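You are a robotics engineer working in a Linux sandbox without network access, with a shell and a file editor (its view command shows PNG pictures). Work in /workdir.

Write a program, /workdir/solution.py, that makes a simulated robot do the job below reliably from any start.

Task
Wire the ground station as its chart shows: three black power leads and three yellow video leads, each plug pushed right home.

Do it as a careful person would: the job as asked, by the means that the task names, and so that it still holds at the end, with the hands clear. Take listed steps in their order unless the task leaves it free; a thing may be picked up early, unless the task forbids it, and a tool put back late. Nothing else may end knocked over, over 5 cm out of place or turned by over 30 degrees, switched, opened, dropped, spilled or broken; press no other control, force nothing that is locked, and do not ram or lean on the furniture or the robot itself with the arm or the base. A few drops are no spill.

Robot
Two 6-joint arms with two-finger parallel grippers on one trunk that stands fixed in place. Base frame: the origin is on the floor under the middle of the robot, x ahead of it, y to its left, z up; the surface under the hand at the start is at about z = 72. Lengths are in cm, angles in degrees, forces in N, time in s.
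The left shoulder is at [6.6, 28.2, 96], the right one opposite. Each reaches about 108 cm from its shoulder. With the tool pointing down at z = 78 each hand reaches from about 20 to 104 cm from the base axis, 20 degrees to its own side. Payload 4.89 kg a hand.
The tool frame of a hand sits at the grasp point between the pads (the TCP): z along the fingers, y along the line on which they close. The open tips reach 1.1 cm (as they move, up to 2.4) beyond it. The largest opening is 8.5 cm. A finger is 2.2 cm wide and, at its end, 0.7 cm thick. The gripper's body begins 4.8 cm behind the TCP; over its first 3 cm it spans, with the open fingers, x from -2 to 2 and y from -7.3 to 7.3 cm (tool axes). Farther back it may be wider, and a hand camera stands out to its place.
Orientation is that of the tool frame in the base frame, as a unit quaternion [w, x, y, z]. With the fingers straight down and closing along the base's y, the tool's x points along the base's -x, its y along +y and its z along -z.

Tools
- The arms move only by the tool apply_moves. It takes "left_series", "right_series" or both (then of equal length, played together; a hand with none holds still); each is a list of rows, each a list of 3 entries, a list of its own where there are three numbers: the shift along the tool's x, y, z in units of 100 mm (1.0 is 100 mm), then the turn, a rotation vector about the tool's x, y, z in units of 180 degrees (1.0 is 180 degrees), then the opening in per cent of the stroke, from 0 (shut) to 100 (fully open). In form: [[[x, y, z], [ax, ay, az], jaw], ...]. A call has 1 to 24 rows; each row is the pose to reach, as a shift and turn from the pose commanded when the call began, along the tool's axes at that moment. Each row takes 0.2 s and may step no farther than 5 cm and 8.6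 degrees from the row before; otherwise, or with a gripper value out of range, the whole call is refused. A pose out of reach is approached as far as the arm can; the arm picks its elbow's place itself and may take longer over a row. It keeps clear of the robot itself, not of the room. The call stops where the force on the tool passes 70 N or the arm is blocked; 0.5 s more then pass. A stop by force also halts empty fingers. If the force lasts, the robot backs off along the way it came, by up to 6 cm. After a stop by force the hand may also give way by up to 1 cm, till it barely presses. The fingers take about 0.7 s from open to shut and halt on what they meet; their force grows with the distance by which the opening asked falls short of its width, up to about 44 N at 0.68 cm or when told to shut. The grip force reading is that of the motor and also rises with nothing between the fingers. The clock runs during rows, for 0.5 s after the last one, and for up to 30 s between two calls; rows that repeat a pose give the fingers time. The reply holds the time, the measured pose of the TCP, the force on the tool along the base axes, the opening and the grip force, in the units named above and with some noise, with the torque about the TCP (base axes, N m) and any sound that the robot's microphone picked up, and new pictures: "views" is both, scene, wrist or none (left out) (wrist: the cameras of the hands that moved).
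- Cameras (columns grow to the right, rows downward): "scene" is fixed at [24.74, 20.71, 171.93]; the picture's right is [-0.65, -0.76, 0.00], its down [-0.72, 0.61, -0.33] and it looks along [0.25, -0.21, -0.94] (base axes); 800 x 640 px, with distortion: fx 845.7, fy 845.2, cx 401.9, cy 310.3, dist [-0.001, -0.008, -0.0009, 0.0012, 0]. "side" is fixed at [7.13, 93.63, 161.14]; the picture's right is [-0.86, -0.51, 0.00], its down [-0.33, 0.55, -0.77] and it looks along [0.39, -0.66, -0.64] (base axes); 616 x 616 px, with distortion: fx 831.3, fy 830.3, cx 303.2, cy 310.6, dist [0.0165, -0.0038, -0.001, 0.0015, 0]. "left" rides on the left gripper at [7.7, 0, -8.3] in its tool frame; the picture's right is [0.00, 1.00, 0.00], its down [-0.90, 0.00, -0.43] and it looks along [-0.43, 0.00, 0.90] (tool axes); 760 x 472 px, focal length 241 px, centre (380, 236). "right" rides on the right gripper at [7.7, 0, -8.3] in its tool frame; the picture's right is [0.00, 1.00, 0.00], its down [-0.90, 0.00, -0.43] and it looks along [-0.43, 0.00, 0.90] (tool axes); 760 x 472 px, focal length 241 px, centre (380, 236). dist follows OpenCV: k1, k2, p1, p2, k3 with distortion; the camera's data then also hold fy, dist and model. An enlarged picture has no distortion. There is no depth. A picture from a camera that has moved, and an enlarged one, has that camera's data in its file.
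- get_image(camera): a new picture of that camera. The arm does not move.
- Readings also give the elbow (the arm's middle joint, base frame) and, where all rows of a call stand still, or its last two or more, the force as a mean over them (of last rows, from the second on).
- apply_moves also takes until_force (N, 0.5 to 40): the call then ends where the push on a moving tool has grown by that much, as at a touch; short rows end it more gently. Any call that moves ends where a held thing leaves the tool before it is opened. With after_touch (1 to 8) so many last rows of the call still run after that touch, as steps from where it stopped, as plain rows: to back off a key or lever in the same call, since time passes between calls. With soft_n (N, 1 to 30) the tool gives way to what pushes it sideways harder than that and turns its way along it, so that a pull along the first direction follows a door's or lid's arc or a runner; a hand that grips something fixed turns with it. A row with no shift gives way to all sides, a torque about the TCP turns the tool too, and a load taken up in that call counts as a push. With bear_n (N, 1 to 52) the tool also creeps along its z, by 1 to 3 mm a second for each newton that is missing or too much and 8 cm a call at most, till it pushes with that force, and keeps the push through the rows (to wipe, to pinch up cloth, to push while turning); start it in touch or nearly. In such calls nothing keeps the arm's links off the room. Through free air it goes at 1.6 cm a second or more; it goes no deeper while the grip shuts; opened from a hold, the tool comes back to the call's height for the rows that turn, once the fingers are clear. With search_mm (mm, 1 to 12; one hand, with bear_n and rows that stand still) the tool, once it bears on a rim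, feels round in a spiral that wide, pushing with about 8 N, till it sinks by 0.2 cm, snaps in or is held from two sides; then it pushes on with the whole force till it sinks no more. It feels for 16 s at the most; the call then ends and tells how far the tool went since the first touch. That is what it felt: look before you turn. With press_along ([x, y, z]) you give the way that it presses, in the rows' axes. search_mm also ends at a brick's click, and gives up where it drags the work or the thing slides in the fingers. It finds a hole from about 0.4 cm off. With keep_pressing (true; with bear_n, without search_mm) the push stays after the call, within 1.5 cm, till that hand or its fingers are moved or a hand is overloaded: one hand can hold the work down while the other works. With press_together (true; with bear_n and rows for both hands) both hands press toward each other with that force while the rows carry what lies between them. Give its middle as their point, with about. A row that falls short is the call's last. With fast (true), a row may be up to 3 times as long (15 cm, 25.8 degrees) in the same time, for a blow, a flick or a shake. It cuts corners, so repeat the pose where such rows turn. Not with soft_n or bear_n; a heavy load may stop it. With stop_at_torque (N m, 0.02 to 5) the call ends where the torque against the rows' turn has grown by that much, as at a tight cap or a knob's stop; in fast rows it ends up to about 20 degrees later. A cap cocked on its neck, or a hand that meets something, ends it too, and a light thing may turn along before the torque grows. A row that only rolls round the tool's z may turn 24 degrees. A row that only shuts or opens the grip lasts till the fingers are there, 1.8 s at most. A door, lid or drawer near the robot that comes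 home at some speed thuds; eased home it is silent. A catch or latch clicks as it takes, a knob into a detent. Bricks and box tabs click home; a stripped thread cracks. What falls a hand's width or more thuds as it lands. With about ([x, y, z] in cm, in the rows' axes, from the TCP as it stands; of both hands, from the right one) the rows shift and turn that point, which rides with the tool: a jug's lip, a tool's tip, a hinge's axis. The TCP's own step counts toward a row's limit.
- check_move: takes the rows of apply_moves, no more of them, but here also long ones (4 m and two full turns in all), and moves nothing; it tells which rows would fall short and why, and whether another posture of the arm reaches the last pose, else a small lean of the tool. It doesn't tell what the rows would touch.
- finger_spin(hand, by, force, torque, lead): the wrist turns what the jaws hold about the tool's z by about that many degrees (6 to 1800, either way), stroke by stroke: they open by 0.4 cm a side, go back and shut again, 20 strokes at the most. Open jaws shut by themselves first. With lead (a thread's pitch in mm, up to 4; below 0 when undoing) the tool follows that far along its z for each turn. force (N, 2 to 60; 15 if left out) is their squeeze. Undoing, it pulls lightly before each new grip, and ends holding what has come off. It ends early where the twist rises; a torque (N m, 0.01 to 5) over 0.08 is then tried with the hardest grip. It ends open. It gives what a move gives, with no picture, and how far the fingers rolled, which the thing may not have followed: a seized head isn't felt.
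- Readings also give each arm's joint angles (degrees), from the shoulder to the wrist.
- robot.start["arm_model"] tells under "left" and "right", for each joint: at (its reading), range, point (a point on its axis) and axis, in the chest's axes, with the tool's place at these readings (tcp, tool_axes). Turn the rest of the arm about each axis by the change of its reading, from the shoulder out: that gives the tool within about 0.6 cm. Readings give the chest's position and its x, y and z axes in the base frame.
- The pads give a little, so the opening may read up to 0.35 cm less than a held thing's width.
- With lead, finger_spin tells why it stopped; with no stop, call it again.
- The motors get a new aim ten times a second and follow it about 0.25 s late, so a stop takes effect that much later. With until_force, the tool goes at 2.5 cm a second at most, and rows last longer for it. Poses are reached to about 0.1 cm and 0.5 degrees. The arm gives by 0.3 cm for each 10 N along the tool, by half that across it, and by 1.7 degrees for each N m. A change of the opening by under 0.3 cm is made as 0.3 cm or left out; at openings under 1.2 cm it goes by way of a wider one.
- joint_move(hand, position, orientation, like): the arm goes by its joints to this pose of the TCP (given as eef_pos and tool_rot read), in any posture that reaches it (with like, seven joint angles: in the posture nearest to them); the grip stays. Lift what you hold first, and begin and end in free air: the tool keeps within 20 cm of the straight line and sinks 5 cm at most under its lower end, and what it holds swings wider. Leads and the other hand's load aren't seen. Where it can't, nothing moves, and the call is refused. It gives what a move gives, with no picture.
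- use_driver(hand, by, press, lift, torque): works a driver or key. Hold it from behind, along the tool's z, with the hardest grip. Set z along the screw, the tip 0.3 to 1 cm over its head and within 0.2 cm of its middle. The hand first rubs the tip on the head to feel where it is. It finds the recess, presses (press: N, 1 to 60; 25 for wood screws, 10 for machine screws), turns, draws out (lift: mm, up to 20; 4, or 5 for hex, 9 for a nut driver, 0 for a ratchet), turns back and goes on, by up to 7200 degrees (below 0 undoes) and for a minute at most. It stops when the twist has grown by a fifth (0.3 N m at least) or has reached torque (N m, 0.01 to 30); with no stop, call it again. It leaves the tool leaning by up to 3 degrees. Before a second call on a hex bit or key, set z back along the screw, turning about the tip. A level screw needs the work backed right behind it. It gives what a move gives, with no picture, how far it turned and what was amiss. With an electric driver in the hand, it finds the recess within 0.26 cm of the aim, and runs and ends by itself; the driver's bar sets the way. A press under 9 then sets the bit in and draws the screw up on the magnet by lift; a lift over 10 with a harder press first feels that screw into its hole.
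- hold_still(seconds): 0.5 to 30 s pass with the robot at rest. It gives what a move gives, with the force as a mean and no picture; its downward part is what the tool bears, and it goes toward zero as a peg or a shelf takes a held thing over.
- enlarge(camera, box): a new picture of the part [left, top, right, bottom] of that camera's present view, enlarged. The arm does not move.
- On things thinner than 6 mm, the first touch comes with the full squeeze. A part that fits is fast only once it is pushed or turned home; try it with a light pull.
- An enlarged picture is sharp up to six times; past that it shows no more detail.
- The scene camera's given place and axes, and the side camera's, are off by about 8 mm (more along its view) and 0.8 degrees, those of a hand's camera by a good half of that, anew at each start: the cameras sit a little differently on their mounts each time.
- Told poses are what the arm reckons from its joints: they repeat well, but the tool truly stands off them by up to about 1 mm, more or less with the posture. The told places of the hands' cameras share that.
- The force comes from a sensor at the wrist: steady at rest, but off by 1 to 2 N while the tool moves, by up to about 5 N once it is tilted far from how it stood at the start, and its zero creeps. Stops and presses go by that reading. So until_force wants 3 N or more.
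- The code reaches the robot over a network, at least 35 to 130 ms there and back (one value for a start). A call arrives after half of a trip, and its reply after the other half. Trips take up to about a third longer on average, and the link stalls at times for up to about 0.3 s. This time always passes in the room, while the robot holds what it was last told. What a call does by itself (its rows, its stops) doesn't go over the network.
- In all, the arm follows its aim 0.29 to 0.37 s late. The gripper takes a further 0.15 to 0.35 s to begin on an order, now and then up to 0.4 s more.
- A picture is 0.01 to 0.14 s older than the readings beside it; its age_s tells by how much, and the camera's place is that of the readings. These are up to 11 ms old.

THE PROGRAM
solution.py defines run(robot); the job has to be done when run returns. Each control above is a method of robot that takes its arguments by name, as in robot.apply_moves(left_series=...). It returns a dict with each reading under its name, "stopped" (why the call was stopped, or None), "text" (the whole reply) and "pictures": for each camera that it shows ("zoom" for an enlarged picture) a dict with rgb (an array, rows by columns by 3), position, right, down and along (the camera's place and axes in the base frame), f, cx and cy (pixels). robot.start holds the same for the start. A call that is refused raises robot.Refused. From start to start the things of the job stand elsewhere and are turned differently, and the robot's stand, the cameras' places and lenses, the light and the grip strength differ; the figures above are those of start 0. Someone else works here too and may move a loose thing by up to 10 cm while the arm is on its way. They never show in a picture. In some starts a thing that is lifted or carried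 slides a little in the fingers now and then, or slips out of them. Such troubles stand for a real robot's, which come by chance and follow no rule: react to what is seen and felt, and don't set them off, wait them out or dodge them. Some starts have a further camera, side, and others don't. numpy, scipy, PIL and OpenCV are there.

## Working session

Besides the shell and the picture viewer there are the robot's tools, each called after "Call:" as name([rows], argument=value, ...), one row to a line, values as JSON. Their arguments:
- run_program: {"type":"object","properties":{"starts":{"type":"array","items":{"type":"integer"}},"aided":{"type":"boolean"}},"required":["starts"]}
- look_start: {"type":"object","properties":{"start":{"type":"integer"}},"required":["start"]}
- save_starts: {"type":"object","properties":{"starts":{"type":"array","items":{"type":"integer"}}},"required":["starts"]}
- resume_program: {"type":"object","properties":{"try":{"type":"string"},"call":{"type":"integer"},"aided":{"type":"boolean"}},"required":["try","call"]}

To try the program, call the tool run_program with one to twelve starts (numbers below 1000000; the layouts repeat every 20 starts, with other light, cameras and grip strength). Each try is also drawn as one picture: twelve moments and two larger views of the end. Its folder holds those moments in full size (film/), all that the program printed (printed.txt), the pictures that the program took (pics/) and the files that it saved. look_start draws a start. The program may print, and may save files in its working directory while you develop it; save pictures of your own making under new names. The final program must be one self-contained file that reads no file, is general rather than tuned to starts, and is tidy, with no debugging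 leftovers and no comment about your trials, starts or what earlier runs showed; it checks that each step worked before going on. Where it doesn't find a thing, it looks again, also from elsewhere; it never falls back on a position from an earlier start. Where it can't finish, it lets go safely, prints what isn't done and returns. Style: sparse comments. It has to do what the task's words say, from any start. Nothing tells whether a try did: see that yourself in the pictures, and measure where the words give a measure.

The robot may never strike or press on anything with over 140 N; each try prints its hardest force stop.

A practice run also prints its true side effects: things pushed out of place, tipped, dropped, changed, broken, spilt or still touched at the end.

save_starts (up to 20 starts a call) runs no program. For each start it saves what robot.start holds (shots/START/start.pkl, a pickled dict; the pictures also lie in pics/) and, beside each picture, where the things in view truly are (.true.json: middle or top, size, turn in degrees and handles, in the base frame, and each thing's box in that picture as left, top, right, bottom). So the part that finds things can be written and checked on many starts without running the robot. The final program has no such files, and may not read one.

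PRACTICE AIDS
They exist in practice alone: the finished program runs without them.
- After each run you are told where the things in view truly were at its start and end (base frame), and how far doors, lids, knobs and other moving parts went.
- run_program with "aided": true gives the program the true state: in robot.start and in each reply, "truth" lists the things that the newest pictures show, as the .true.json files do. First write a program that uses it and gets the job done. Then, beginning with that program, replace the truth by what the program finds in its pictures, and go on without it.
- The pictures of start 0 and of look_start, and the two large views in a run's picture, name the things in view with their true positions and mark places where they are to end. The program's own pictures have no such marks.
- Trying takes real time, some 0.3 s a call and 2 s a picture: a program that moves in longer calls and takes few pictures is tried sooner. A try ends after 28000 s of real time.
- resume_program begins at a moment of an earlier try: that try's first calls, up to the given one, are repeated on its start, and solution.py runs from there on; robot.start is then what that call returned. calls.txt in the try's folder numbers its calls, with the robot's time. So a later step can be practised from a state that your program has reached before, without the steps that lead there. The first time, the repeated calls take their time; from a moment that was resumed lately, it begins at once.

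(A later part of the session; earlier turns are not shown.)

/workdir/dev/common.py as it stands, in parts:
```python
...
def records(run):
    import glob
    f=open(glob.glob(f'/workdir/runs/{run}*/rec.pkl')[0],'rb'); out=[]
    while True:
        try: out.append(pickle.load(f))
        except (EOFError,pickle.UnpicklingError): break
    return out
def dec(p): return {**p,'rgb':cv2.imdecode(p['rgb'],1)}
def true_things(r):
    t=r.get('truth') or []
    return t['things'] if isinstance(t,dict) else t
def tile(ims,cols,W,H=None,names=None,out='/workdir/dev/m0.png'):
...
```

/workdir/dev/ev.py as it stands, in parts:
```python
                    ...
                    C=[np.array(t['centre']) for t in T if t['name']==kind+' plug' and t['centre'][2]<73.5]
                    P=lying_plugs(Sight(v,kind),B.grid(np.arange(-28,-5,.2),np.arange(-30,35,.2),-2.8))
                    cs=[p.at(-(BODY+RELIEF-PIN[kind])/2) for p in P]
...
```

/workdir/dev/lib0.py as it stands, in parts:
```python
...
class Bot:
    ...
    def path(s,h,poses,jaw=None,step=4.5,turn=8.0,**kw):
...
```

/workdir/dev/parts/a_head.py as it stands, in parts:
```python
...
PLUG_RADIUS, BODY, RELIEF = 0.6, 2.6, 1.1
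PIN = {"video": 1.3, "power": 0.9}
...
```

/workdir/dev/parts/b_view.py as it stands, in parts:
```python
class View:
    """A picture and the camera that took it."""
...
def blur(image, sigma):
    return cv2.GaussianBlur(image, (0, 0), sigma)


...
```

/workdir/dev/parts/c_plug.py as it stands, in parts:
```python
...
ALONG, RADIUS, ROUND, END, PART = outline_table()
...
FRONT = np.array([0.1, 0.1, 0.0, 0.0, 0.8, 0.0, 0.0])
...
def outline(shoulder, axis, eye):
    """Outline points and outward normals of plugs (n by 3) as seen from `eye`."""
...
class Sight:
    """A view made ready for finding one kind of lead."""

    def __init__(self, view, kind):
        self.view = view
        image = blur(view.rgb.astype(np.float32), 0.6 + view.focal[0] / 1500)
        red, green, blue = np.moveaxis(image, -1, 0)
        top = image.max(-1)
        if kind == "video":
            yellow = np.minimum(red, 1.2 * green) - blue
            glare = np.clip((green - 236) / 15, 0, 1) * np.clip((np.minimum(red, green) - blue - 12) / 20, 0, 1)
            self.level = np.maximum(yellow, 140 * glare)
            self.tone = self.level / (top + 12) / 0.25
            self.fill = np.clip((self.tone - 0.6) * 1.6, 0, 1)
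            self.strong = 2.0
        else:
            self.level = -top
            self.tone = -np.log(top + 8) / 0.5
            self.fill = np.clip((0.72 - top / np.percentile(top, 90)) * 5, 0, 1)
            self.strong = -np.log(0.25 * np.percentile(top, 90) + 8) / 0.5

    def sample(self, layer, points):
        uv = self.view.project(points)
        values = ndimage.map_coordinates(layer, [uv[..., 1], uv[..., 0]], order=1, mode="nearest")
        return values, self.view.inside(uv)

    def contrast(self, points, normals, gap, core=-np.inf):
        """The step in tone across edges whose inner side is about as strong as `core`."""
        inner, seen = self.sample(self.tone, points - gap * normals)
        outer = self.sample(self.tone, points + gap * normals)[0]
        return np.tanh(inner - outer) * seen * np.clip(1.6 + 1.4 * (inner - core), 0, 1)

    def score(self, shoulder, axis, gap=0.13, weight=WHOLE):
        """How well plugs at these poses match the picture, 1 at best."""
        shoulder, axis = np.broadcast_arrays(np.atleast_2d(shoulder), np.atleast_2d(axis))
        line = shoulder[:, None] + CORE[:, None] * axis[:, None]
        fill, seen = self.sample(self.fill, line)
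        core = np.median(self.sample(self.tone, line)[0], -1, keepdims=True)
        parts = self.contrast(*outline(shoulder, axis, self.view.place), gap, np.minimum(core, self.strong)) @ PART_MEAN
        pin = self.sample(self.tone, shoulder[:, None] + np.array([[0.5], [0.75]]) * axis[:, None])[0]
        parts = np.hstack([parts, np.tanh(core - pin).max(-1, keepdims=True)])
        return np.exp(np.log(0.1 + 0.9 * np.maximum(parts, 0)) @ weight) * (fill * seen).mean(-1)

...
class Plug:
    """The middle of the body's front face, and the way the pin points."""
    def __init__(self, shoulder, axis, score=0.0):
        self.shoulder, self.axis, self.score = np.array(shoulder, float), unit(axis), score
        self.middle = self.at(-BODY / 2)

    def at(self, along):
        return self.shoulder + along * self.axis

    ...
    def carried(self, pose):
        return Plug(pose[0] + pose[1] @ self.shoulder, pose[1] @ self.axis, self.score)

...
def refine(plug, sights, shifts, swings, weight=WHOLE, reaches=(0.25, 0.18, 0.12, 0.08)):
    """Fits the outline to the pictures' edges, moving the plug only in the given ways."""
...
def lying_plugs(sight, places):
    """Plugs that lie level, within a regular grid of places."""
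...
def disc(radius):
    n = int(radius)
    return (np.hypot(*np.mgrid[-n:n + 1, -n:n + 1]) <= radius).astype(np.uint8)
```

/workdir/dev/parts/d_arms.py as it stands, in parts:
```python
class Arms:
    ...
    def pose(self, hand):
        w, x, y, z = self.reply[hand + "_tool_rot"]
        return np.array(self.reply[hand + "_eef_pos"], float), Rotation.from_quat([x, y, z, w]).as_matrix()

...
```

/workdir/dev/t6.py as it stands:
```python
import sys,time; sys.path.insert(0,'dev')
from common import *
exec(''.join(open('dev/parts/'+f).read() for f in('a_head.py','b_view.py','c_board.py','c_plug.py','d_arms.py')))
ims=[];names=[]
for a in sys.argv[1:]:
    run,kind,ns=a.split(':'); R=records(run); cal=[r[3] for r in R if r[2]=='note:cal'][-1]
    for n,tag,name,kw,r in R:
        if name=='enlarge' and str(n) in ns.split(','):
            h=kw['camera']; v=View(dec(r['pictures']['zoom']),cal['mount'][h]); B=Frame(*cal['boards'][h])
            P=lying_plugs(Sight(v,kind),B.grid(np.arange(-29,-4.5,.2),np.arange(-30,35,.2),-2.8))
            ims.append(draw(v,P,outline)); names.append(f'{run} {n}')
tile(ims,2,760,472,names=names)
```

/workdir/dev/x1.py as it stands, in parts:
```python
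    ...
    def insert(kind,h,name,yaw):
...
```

```bash
cd /workdir && grep -n 'table' runs/012_start2/log.txt | tail -8 | cut -c1-170; N=$(grep 'table' runs/012_start2/log.txt | tail -8 | awk '{printf "%s,",$1}'); python dev/t6.py 012_start2:power:32,43,$N; cat > dev/eh.py <<'EOF'
import sys,time,os; sys.path.insert(0,'dev')
from common import *
exec(''.join(open('dev/parts/'+f).read() for f in('a_head.py','b_view.py','c_board.py','c_plug.py','d_arms.py')))
G=Plug([0.75,0,3.18],[.5,0,.866])
def slide(sight,plug,y):
    slides=np.arange(-1.0,1.5,0.05)
    points,normals=outline(plug.shoulder+slides[:,None]*plug.axis,np.tile(plug.axis,(len(slides),1)),sight.view.place)
    points,normals=points[:,PART==4],normals[:,PART==4]
    inner,outer=(sight.sample(sight.level,points+g*normals)[0] for g in(-0.1,0.1))
    con=np.maximum(sight.contrast(points,normals,0.1),0).mean(1)
    step=np.maximum(np.median(inner-outer,1),0)
    fill=sight.sample(sight.fill,(plug.shoulder+(slides[:,None]-[0.15,0.35,0.6])[...,None]*plug.axis))[0].mean(1)
    sc=con*np.sqrt(step/(step.max()+1e-6))*fill
    p=refine(Plug(plug.at(slides[np.argmax(sc)]),plug.axis),[sight],[plug.axis,y],[],FRONT,(0.12,0.08))
    return p,sc.max()
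for run in sys.argv[1:]:
    R=records(run); cal=[r[3] for r in R if r[2]=='note:cal'][-1]; out=[]
    for i,(n,tag,name,kw,r) in enumerate(R):
        if name=='apply_moves' or name=='hold_still': last=r
        if name=='enlarge' and tag in('seat','close_on','take'):
            h=kw['camera']
            if last[h+'_gripper_width']>2: continue
            v=View(dec(r['pictures']['zoom']),cal['mount'][h]); w,x,y,z=last[h+'_tool_rot']; pose=(np.array(last[h+'_eef_pos']),Rotation.from_quat([x,y,z,w]).as_matrix())
            plug=G.carried(pose)
            T=[t for t in true_things(r) if 'plug' in t['name'] and np.linalg.norm(t['centre']-plug.middle)<2]
            kind=T[0]['name'].split()[0] if T else 'video'
            tr=(T[0]['centre']-plug.at(-(BODY+RELIEF-PIN[kind])/2))@plug.axis if T else np.nan
            p,sc=slide(Sight(v,kind),plug,pose[1][:,1]); d=(p.shoulder-plug.shoulder)@plug.axis
            out.append((n,kind[0],round(d,2),round(tr,2),round(sc,2),round(p.score,2)))
    print(run,len(out),'err',np.nanpercentile([o[2]-o[3] for o in out],[0,10,50,90,100]).round(2),'score',np.percentile([o[4] for o in out],[0,10,50]).round(2),[tuple(float(x) if not isinstance(x,str) else x for x in o) for o in out if abs(o[2]-o[3])>0.25 or o[4]<0.5 or abs(o[2])>0.3])
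EOF
python dev/eh.py 010_start0 010_start1 012_start2 012_start3 012_start5 012_start6
```

```text
149: 550 t= 1210 r= 998 table ((0.40, 0.69, [-9.94 13.27]), (-0.07, 0.56, [-6.68 12.36]))
165: 642 t= 1374 r=1155 table ((1.00, 0.94, [-15.63 16.70]), (0.10, 0.49, [-24.68 7.27]), (0.09, 0.55, [-14.68 -12.42]), (0.05, 0.50, [-21.86 6.17]))
166: 646 t= 1391 r=1163 table ((0.66, 0.66, [-15.52 16.70]), (0.19, 0.47, [-17.59 21.59]), (-0.04, 0.59, [-17.95 16.31]))
198: 773 t= 1620 r=1380 table ()
199: 775 t= 1624 r=1382 table ((0.55, 0.79, [-21.17 5.68]), (0.10, 0.48, [-29.02 -4.86]), (-0.17, 0.51, [-24.13 7.28]))
200: 778 t= 1631 r=1389 table ((0.16, 0.64, [-21.09 5.87]), (0.15, 0.47, [-29.02 17.43]), (0.03, 0.73, [-24.16 6.62]))
201: 781 t= 1642 r=1400 table ((0.13, 0.45, [-11.52 -53.25]), (0.12, 0.45, [-28.67 -17.97]), (0.00, 0.45, [-10.80 -48.92]), (-1.10, 0.52, [-5.15 -50.36]))
202: 784 t= 1651 r=1408 table ((0.28, 0.51, [-20.73 9.57]), (-0.05, 0.60, [-21.16 5.67]), (-0.06, 0.76, [-24.22 6.49]))
010_start0 25 err [-0.38 -0.16 -0.04  0.06  0.4 ] score [0.5  0.74 0.97] [(54.0, 'v', -1.06, nan, 0.9800000190734863, 0.99), (75.0, 'v', -1.02, nan, 0.9700000286102295, 0.96), (80.0, 'v', -1.01, nan, 0.9900000095367432, 0.97), (85.0, 'v', -1.03, nan, 0.9399999976158142, 0.98), (537.0, 'p', 0.41, 0.01, 0.8199999928474426, 0.58), (669.0, 'p', -0.2, 0.17, 0.9900000095367432, 0.96), (674.0, 'p', 0.44, 0.07, 0.8399999737739563, 0.4), (684.0, 'p', -0.18, 0.2, 0.9300000071525574, 0.91)]
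010_start1 24 err [-0.12 -0.08  0.01  0.17  0.42] score [0.59 0.81 0.98] [(286.0, 'p', 0.55, 0.13, 0.8399999737739563, 0.84), (350.0, 'p', 0.37, 0.27, 0.800000011920929, 0.98), (413.0, 'p', 0.33, 0.03, 0.8899999856948853, 0.68)]
012_start2 30 err [-0.3  -0.08  0.    0.27  1.17] score [0.46 0.87 0.97] [(524.0, 'p', 0.49, 0.1, 0.8199999928474426, 0.48), (820.0, 'p', -0.18, 0.12, 1.0, 0.99), (826.0, 'p', 0.49, -0.02, 0.9300000071525574, 0.61), (836.0, 'p', 1.27, 0.1, 0.46000000834465027, 0.14)]
012_start3 6 err [-0.22 -0.2  -0.16 -0.12 -0.11] score [0.89 0.92 0.98] []
012_start5 27 err [-0.69 -0.55 -0.05  0.01  0.02] score [0.95 0.98 0.99] [(466.0, 'p', -0.5, 0.06, 0.9900000095367432, 0.9), (480.0, 'p', -0.63, 0.06, 0.9900000095367432, 0.9), (494.0, 'p', -0.46, 0.05, 0.9900000095367432, 0.85), (526.0, 'p', -0.49, 0.06, 0.9900000095367432, 0.93)]
012_start6 34 err [-0.62 -0.58 -0.05  0.07  0.08] score [0.81 0.91 0.98] [(104.0, 'v', -0.73, -0.19, 0.9800000190734863, 0.98), (309.0, 'v', -0.55, nan, 0.9800000190734863, 0.98), (480.0, 'p', -0.5, 0.09, 0.9300000071525574, 0.92), (494.0, 'p', -0.53, 0.09, 0.9900000095367432, 0.92), (508.0, 'p', -0.5, 0.08, 0.9800000190734863, 0.92), (522.0, 'p', -0.59, 0.01, 0.9900000095367432, 0.93)]
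```

View /workdir/dev/m0.png

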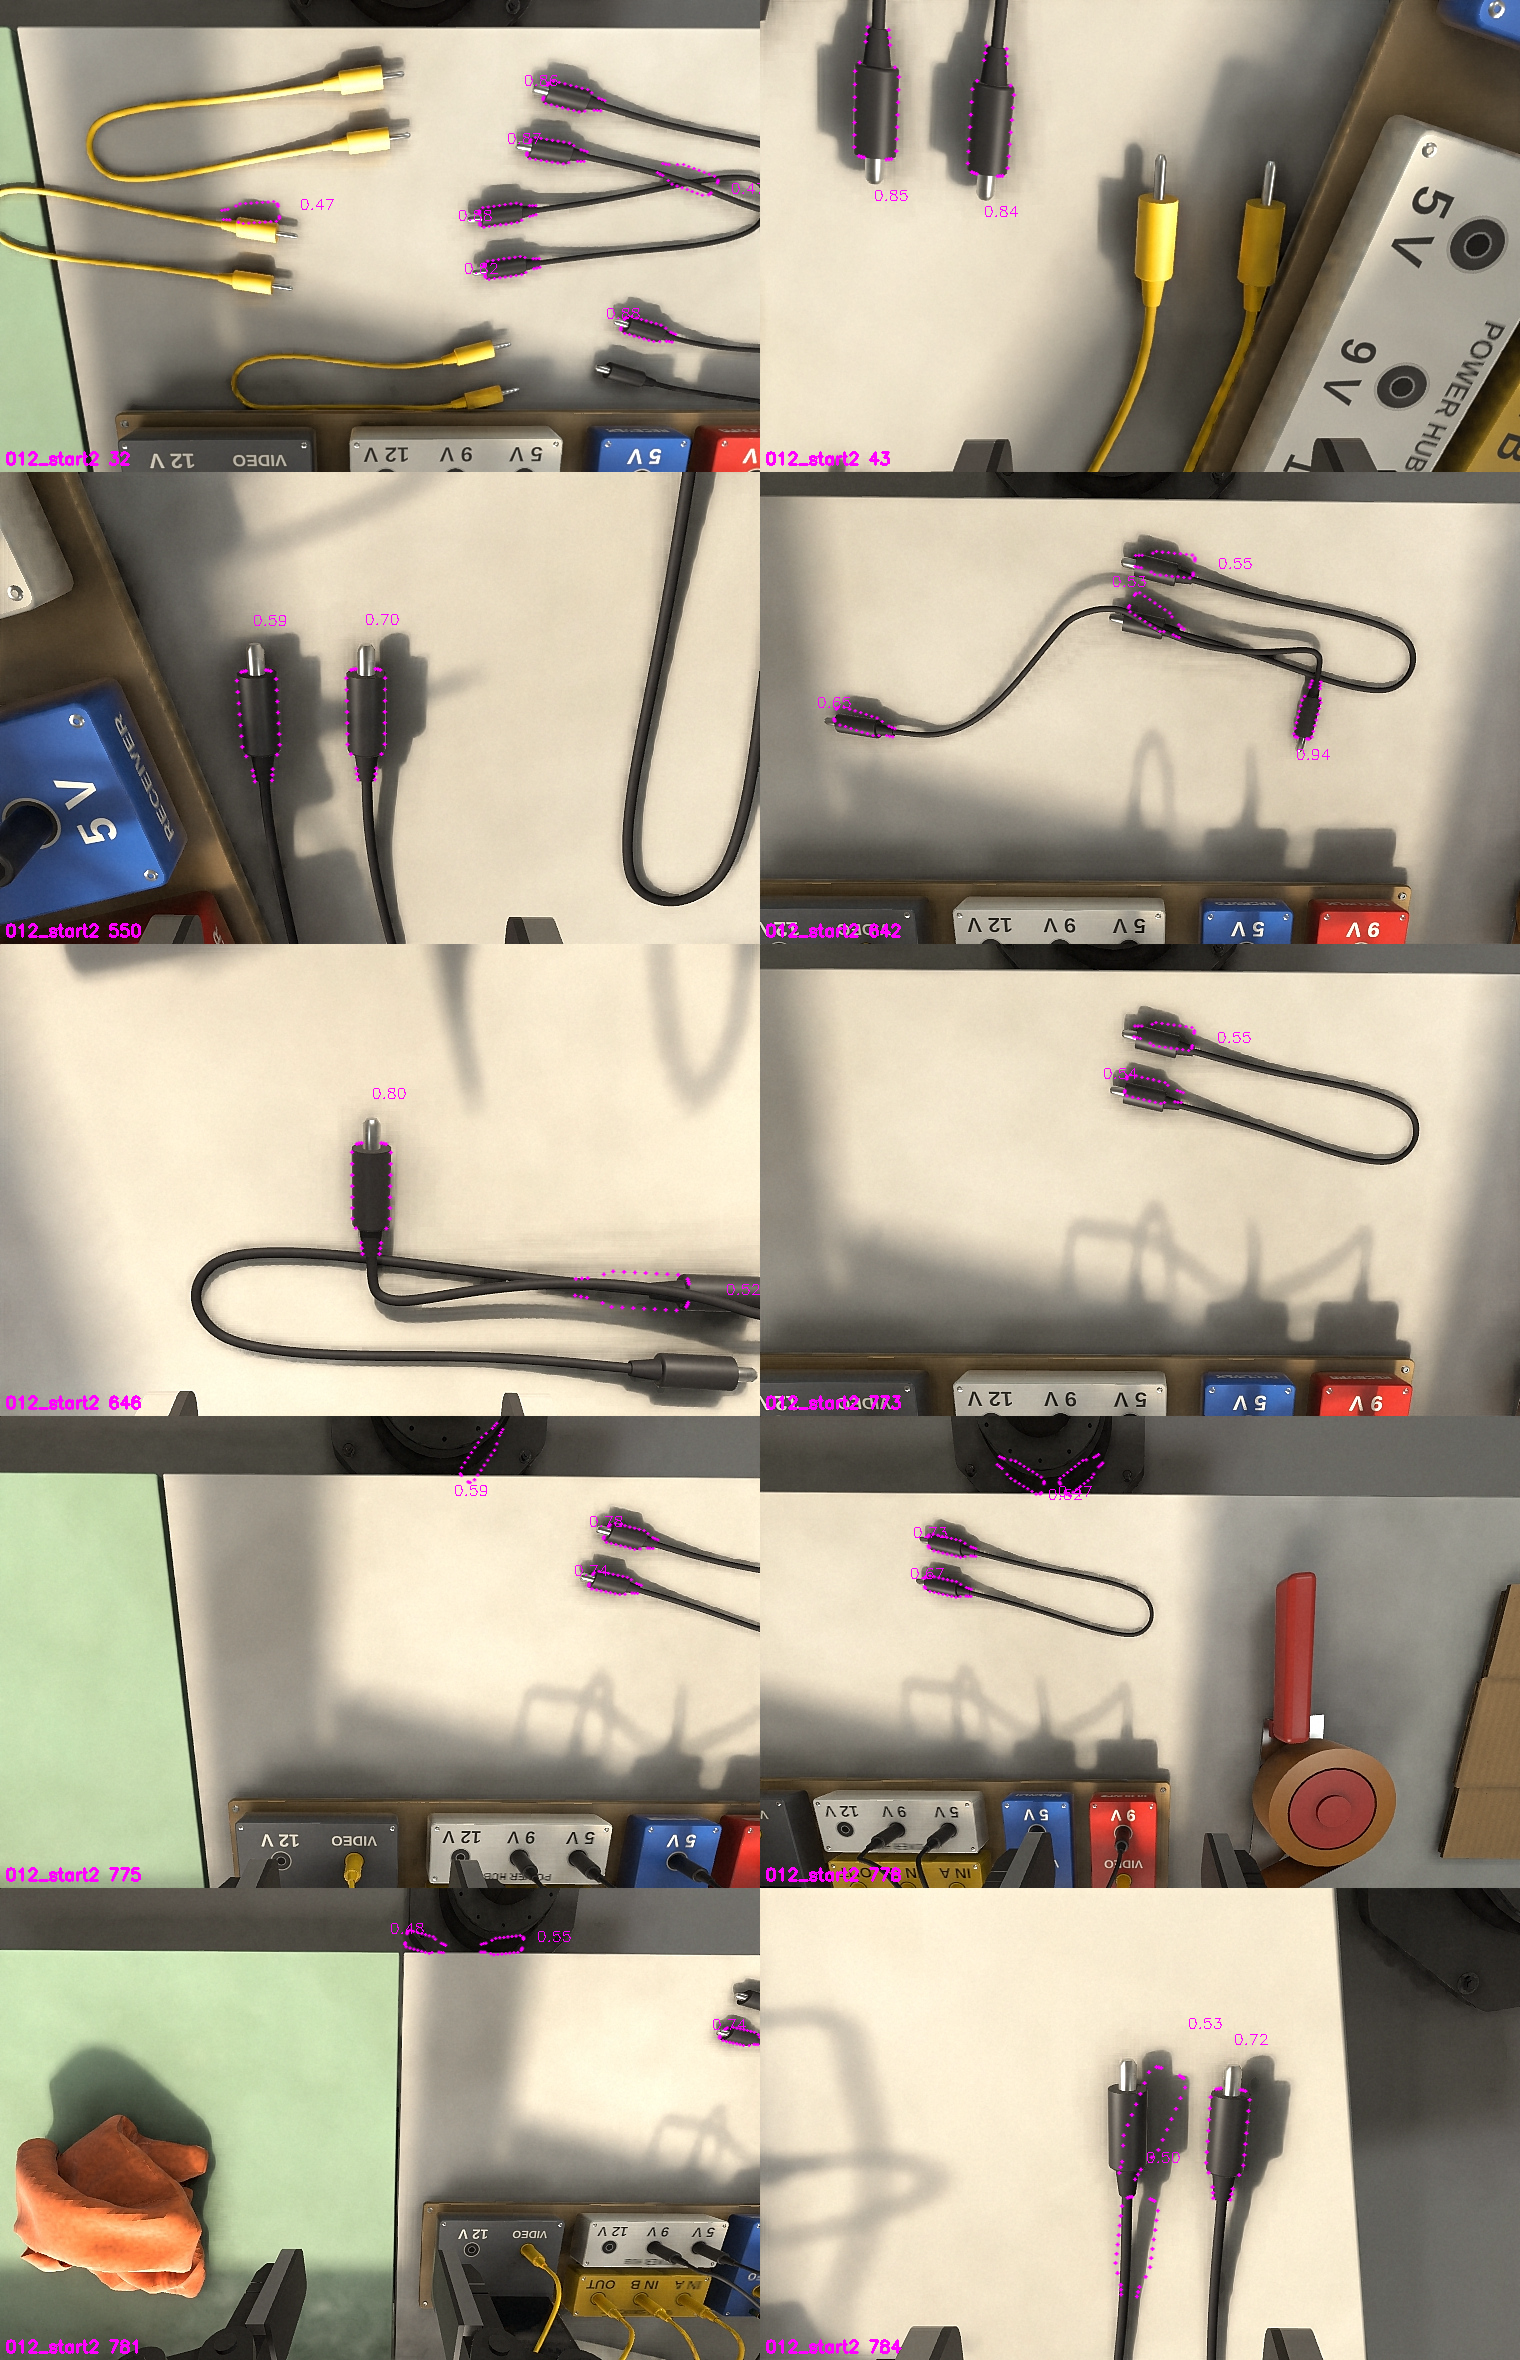

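```bash
cd /workdir && python - <<'EOF'
p='dev/parts/c_plug.py'; s=open(p).read()
s=s.replace('''    def __init__(self, view, kind):
        self.view = view
        image''','''    def __init__(self, view, kind, lying=False):
        self.view, self.glint = view, None
        image''')
s=s.replace('''            self.strong = -np.log(0.25 * np.percentile(top, 90) + 8) / 0.5
''','''            self.strong = -np.log(0.25 * np.percentile(top, 90) + 8) / 0.5
            if lying:
                # The shine on its pin tells a black plug from its shadow.
                shine = cv2.morphologyEx(view.rgb.max(-1), cv2.MORPH_TOPHAT, disc(view.focal[0] / 115))
                self.glint = cv2.dilate(blur(shine / 40.0, 0.7), disc(view.focal[0] / 140))
''')
s=s.replace('''        pin = self.sample(self.tone, shoulder[:, None] + np.array([[0.5], [0.75]]) * axis[:, None])[0]
        parts = np.hstack([parts, np.tanh(core - pin).max(-1, keepdims=True)])
''','''        places = shoulder[:, None] + np.array([[0.45], [0.7]]) * axis[:, None]
        pin = np.tanh(core - self.sample(self.tone, places)[0])
        if self.glint is not None:
            pin = pin * np.tanh(self.sample(self.glint, places)[0]) ** 2
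        parts = np.hstack([parts, pin.max(-1, keepdims=True)])
''')
open(p,'w').write(s)
for f in('dev/ev.py','dev/t6.py'):
    s=open(f).read(); s=s.replace('lying_plugs(Sight(v,kind)','lying_plugs(Sight(v,kind,True)'); open(f,'w').write(s)
s=open('dev/eh.py').read()
s=s.replace("sc=con*np.sqrt(step/(step.max()+1e-6))*fill","""sc=sight.score(plug.shoulder+slides[:,None]*plug.axis,plug.axis,0.1,FRONT)
    if os.environ.get('V')=='1': sc=sc*(step/(step.max()+1e-6))**0.25*(1-0.3*np.minimum(np.abs(slides)/0.5,1))""")
s=s.replace("tuple(float(x) if not isinstance(x,str) else x for x in o)","' '.join('%.2f'%x if not isinstance(x,(str,int)) else str(x) for x in o)")
open('dev/eh.py','w').write(s)
EOF
RUNS="010_start0 010_start1 012_start2 012_start3 012_start5 012_start6"
(python dev/ev.py lying $RUNS | grep power > /tmp/a.txt & (python dev/eh.py $RUNS; V=1 python dev/eh.py $RUNS) > /tmp/b.txt; wait); cat /tmp/a.txt /tmp/b.txt;  python dev/t6.py 012_start2:power:550,642,773,775,778,784
```

```text
010_start0 power 35 [0.57 0.71 0.8  0.87] miss 2 false [0.54 0.45]
010_start1 power 30 [0.58 0.78 0.89 0.93] miss 2 false [0.53 0.52]
012_start2 power 42 [0.   0.59 0.79 0.85] miss 7 false [0.72 0.7  0.68 0.61]
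012_start3 power 26 [0.64 0.71 0.82 0.88] miss 0 false []
012_start5 power 30 [0.52 0.8  0.82 0.84] miss 2 false [0.51 0.48]
012_start6 power 36 [0.54 0.83 0.89 0.92] miss 1 false []
010_start0 25 err [-0.38 -0.16 -0.04  0.    0.03] score [0.55 0.84 0.94] ['54 v -1.06 nan 0.93 0.99', '75 v -1.02 nan 0.95 0.96', '80 v -1.01 nan 0.94 0.97', '85 v -1.03 nan 0.92 0.98', '669 p -0.20 0.17 0.94 0.96', '684 p -0.18 0.20 0.83 0.91']
010_start1 24 err [-0.12 -0.08  0.    0.07  0.15] score [0.58 0.82 0.9 ] []
012_start2 30 err [-0.3  -0.11 -0.01  0.04  0.09] score [0.47 0.78 0.92] ['820 p -0.18 0.12 0.99 0.99', '836 p -0.11 0.10 0.47 0.57']
012_start3 6 err [-0.22 -0.2  -0.16 -0.12 -0.11] score [0.86 0.86 0.92] []
012_start5 27 err [-0.69 -0.55 -0.05  0.01  0.02] score [0.76 0.81 0.97] ['466 p -0.50 0.06 0.81 0.90', '480 p -0.63 0.06 0.76 0.91', '494 p -0.46 0.05 0.82 0.85', '526 p -0.49 0.06 0.85 0.93']
012_start6 34 err [-0.62 -0.59 -0.05  0.07  0.08] score [0.83 0.9  0.96] ['104 v -0.73 -0.19 0.97 0.98', '309 v -0.55 nan 0.95 0.98', '480 p -0.53 0.09 0.83 0.92', '494 p -0.53 0.09 0.92 0.92', '508 p -0.51 0.08 0.89 0.92', '522 p -0.59 0.01 0.93 0.93']
010_start0 25 err [-0.37 -0.16 -0.04  0.    0.03] score [0.51 0.64 0.83] ['54 v -1.06 nan 0.65 0.99', '75 v -1.02 nan 0.66 0.96', '80 v -1.01 nan 0.66 0.97', '85 v -1.03 nan 0.64 0.98', '669 p -0.20 0.17 0.82 0.96', '684 p -0.17 0.20 0.74 0.91']
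010_start1 24 err [-0.12 -0.08  0.01  0.11  0.28] score [0.49 0.64 0.88] ['85 v 0.26 0.11 0.49 0.41', '350 p 0.37 0.27 0.63 0.98', '413 p 0.31 0.03 0.66 0.67']
012_start2 30 err [-0.3  -0.11 -0.01  0.04  0.09] score [0.39 0.76 0.88] ['820 p -0.18 0.12 0.88 0.99', '836 p -0.11 0.10 0.39 0.57']
012_start3 6 err [-0.22 -0.2  -0.16 -0.12 -0.11] score [0.83 0.84 0.91] []
012_start5 27 err [-0.69 -0.55 -0.05  0.01  0.02] score [0.53 0.6  0.95] ['466 p -0.50 0.06 0.57 0.90', '480 p -0.63 0.06 0.53 0.91', '494 p -0.46 0.05 0.60 0.85', '526 p -0.49 0.06 0.60 0.93']
012_start6 34 err [-0.62 -0.58 -0.05  0.07  0.08] score [0.58 0.66 0.92] ['104 v -0.73 -0.19 0.68 0.98', '309 v -0.55 nan 0.67 0.98', '480 p -0.50 0.09 0.58 0.92', '494 p -0.53 0.09 0.64 0.92', '508 p -0.50 0.08 0.61 0.92', '522 p -0.59 0.01 0.65 0.93']
```

View /workdir/dev/m0.png

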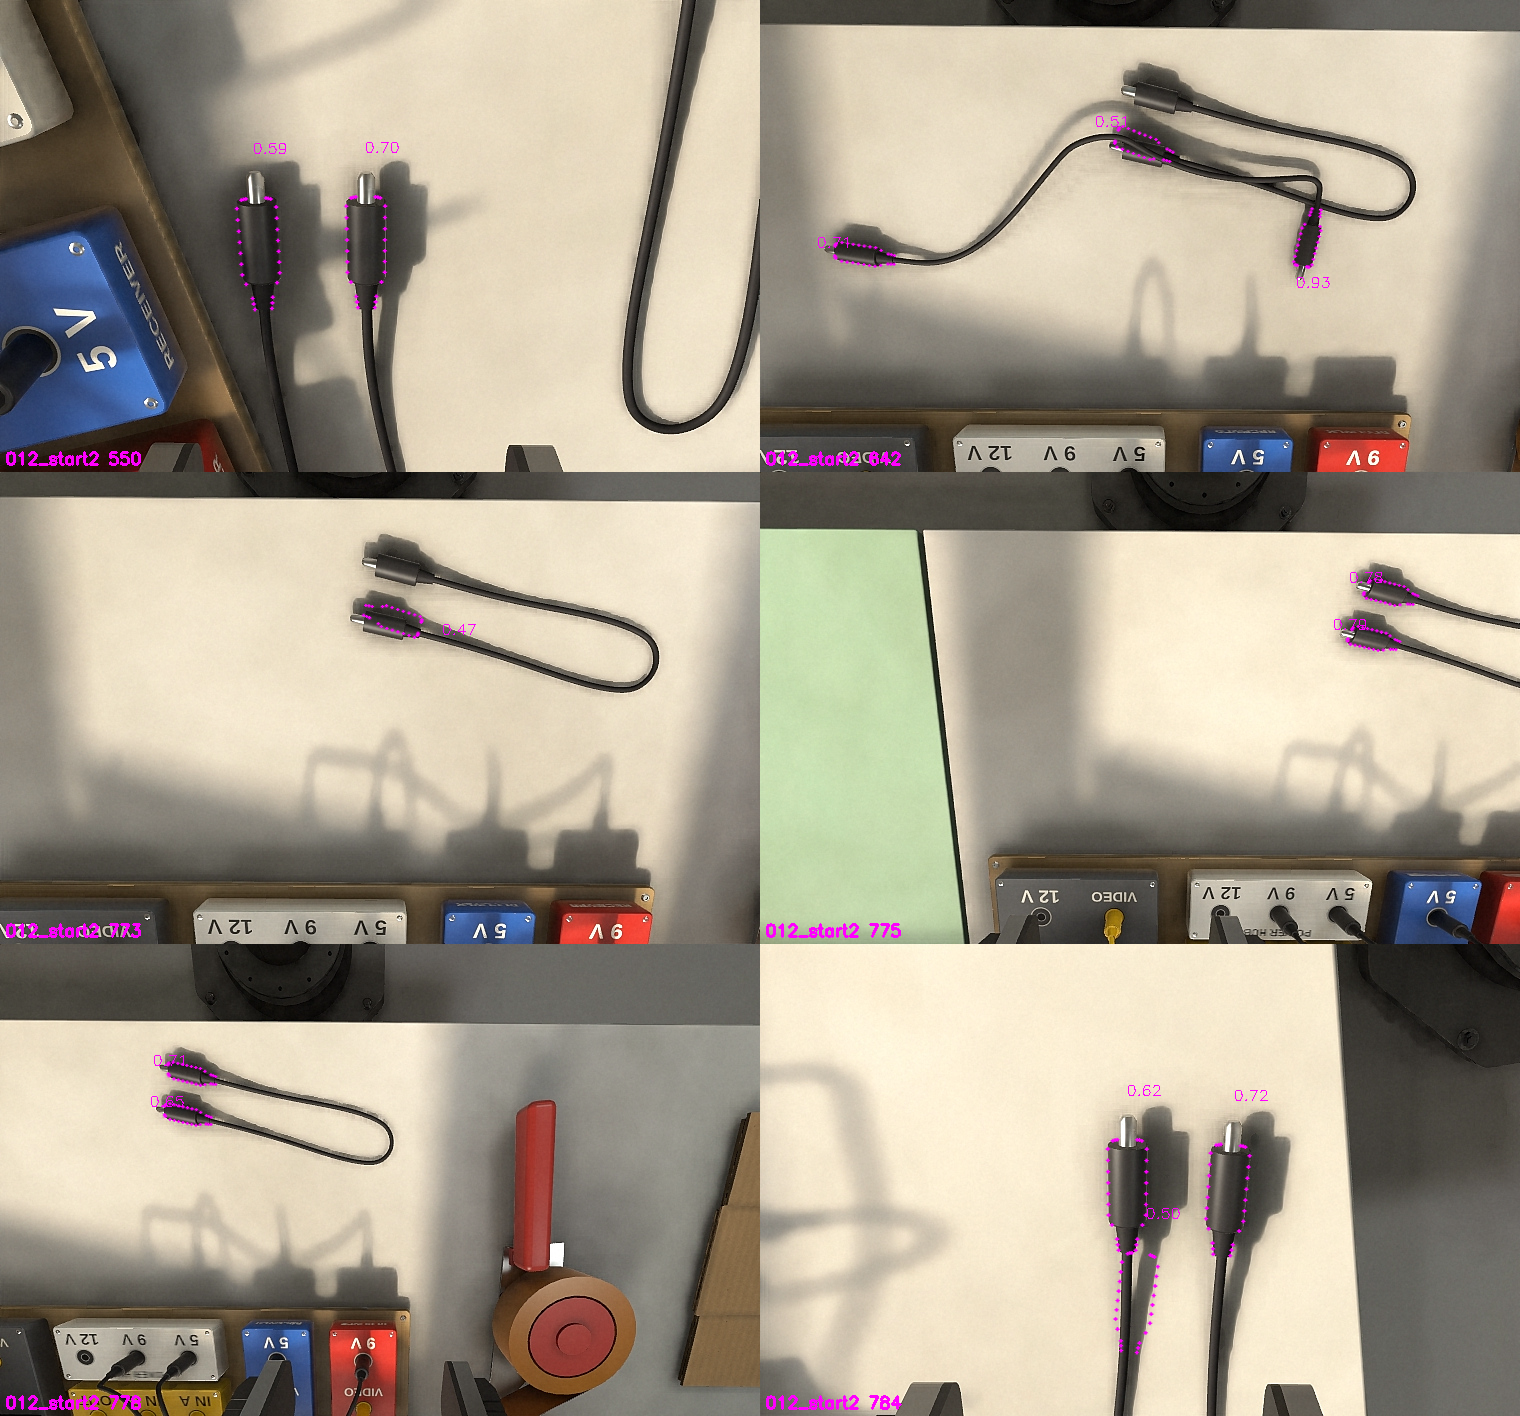

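```bash
cd /workdir; ls; ls dev dev/parts; wc -l dev/parts/*; cat dev/build.sh; cat dev/parts/a_head.py dev/parts/b_view.py
```

```text
__pycache__
dev
pics
runs
shots
solution.py
start0
dev:
build.sh
c_plug_old.py
charts.py
common.py
e1.py
eh.py
ev.py
fin.py
lg.sh
lib0.py
m0.png
m1.png
m2.png
m3.png
m4.png
mo.py
mont.py
mont2.py
mont3.py
parts
parts_v1
res.py
sh.py
t1.py
t2.py
t3.py
t4.py
t5.py
t6.py
t7.py
t8.py
t9.py
tr.py
tri.py
x1.py
x2.py

dev/parts:
a_head.py
b_view.py
c_board.py
c_plug.py
d_arms.py
e_job.py
z_rec.py
   89 dev/parts/a_head.py
   84 dev/parts/b_view.py
   98 dev/parts/c_board.py
  235 dev/parts/c_plug.py
  117 dev/parts/d_arms.py
  448 dev/parts/e_job.py
   33 dev/parts/z_rec.py
 1104 total
#!/bin/bash
cd /workdir/dev/parts
if [ "$1" = final ]; then cat a_head.py b_view.py c_board.py c_plug.py d_arms.py e_job.py | grep -v '#DEV' > /workdir/solution.py
else cat a_head.py b_view.py c_board.py c_plug.py d_arms.py e_job.py z_rec.py > /workdir/solution.py; fi
python -m py_compile /workdir/solution.py && wc -l /workdir/solution.py
"""Wires the ground station with two hands.

Each lead is lifted off the table, both of its plugs are taken in the air as
they hang, and the plugs are then pushed home one after the other.
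"""
from collections import Counter, namedtuple

import cv2
import numpy as np
from scipy import ndimage
from scipy.optimize import least_squares
from scipy.spatial.transform import Rotation

HANDS = ("left", "right")
SIDE = {"left": 1, "right": -1}
OTHER = {"left": "right", "right": "left"}
UP = np.array([0.0, 0.0, 1.0])

# Board frame: origin at the hub's 9 V socket, x to the back, y to the left.
SOCKETS = {
    "red VIDEO": (5.2, 21.0), "red 9 V": (0.2, 21.0),
    "blue VIDEO": (5.2, 13.0), "blue 5 V": (0.2, 13.0),
    "IN A": (6.3, 4.8), "IN B": (6.3, 0.0), "OUT": (6.3, -4.8),
    "hub 5 V": (0.0, 4.8), "hub 9 V": (0.0, 0.0), "hub 12 V": (0.0, -4.8),
    "monitor VIDEO": (0.4, -13.5), "monitor 12 V": (0.4, -19.5),
}
# The chart, back row first. Each hand seats the plug on its side; `trail` is where the slack goes.
Lead = namedtuple("Lead", "kind left right first trail")
WIRING = (
    Lead("video", "blue VIDEO", "IN A", "right", 4.5),
    Lead("video", "red VIDEO", "IN B", "right", 4.5),
    Lead("video", "OUT", "monitor VIDEO", "left", -2.0),
    Lead("power", "blue 5 V", "hub 5 V", "right", -2.0),
    Lead("power", "red 9 V", "hub 9 V", "right", -2.0),
    Lead("power", "hub 12 V", "monitor 12 V", "left", -2.0),
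)
BOXES = {"red": (-3.2, 8.4, 18.0, 24.0), "blue": (-3.2, 8.4, 10.0, 16.0),
         "yellow": (3.2, 8.5, -7.2, 7.2)}
TABLE_Z = 72.0
PANEL_HEIGHT = 3.4
BOARD_FRONT = -4.5

PLUG_RADIUS, BODY, RELIEF = 0.6, 2.6, 1.1
PIN = {"video": 1.3, "power": 0.9}

FINGER_TIP = 2.4
STROKE = 8.5
ROWS = 24
CAMERA_PLACE = np.array([7.75, 0.0, -8.3])
CAMERA_AXES = np.array([[0.0, 1.0, 0.0], [-0.902, 0.0, -0.431], [-0.431, 0.0, 0.902]]).T
CAMERA_SIZE = np.array([760.0, 472.0])
CAMERA_FOCAL = 241.3
PIXEL_OFFSET = 0.5


class Trouble(Exception):
    """A step did not work."""


def unit(v):
    v = np.asarray(v, float)
    return v / np.linalg.norm(v, axis=-1, keepdims=True)


def turn(vector):
    return Rotation.from_rotvec(vector).as_matrix()


def about_z(degrees):
    return turn(UP * np.radians(degrees))


def angle_between(a, b):
    return np.degrees(np.arccos(np.clip(unit(a) @ unit(b), -1, 1)))


def tool_axes(yaw, lean, axis=-UP):
    """The tool leans off `axis` to its camera's side, which at yaw 0 faces the robot."""
    out = about_z(yaw) @ [-1.0, 0.0, 0.0]
    out = unit(out - axis * (axis @ out))
    c, s = np.cos(np.radians(lean)), np.sin(np.radians(lean))
    x, z = axis * s + out * c, axis * c - out * s
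    return np.stack([x, np.cross(z, x), z], 1)


def yaw_of(axes):
    return np.degrees(np.arctan2(-axes[0, 1], axes[1, 1]))


class View:
    """A picture and the camera that took it."""

    def __init__(self, picture, mount=None):
        self.rgb = np.asarray(picture["rgb"])
        self.told_place = np.array(picture["position"], float)
        self.told_axes = np.stack([picture[k] for k in ("right", "down", "along")], 1).astype(float)
        self.focal = np.array([picture["f"], picture.get("fy", picture["f"])])
        self.centre = np.array([picture["cx"], picture["cy"]])
        self.dist = picture.get("dist")
        self.set_mount(np.zeros(6) if mount is None else mount)

    def set_mount(self, mount):
        self.place = self.told_place + self.told_axes @ mount[:3]
        self.axes = self.told_axes @ turn(mount[3:])

    def project(self, points):
        q = (np.asarray(points) - self.place) @ self.axes
        xy = q[..., :2] / np.maximum(q[..., 2:], 1e-3)
        if self.dist is not None:
            k1, k2, p1, p2, k3 = self.dist
            x, y = xy[..., 0], xy[..., 1]
            r2 = np.minimum(x * x + y * y, 1.5)
            k = 1 + r2 * (k1 + r2 * (k2 + r2 * k3))
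            xy = np.stack([x * k + 2 * p1 * x * y + p2 * (r2 + 2 * x * x),
                           y * k + p1 * (r2 + 2 * y * y) + 2 * p2 * x * y], -1)
        return xy * self.focal + self.centre - PIXEL_OFFSET

    def ray(self, pixel):
        return unit(self.axes @ np.append((pixel + PIXEL_OFFSET - self.centre) / self.focal, 1.0))

    def inside(self, pixels, margin=0):
        h, w = self.rgb.shape[:2]
        u, v = pixels[..., 0], pixels[..., 1]
        return (u >= margin) & (u <= w - 1 - margin) & (v >= margin) & (v <= h - 1 - margin)

    def warp(self, points):
        """Colours at a 2-d grid of points in space, and which of them are in the picture."""
        uv = np.clip(self.project(points), -10, 1e4).astype(np.float32)
        image = cv2.remap(self.rgb, uv[..., 0], uv[..., 1], cv2.INTER_LINEAR, borderMode=cv2.BORDER_REPLICATE)
        return image.astype(np.float32), self.inside(uv)


class Frame:
    """A level frame: a place and a yaw."""

    def __init__(self, origin, yaw):
        self.origin, self.yaw = np.array(origin, float), float(yaw)
        self.axes = about_z(yaw)

    def at(self, x, y, z=0.0):
        return self.origin + np.stack(np.broadcast_arrays(x, y, z), -1) @ self.axes.T

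    def local(self, point):
        return (point - self.origin) @ self.axes

    def grid(self, xs, ys, z=0.0):
        return self.at(xs[:, None], ys[None, :], z)


def blur(image, sigma):
    return cv2.GaussianBlur(image, (0, 0), sigma)


def peak(score):
    """Place of a map's maximum, to a fraction of a cell."""
    i, j = np.unravel_index(np.argmax(score), score.shape)
    place = np.array([i, j], float)
    for k, line, n in ((0, score[:, j], i), (1, score[i], j)):
        if 0 < n < len(line) - 1:
            a, b, c = line[n - 1:n + 2]
            place[k] += 0.5 * (a - c) / min(a - 2 * b + c, -1e-12)
    return place


def hues(image):
    r, g, b = np.moveaxis(image, -1, 0)
    top = image.max(-1) + 15.0
    return {"red": np.clip((r - np.maximum(g, b)) / top * 4 - 0.8, 0, 1),
            "blue": np.clip((b - np.maximum(r, g)) / top * 6 - 0.6, 0, 1),
            "yellow": np.clip((np.minimum(r, g * 1.15) - b) / top * 5 - 1.5, 0, 1)
            * np.clip((g / (r + 5) - 0.58) * 10, 0, 1)}
```

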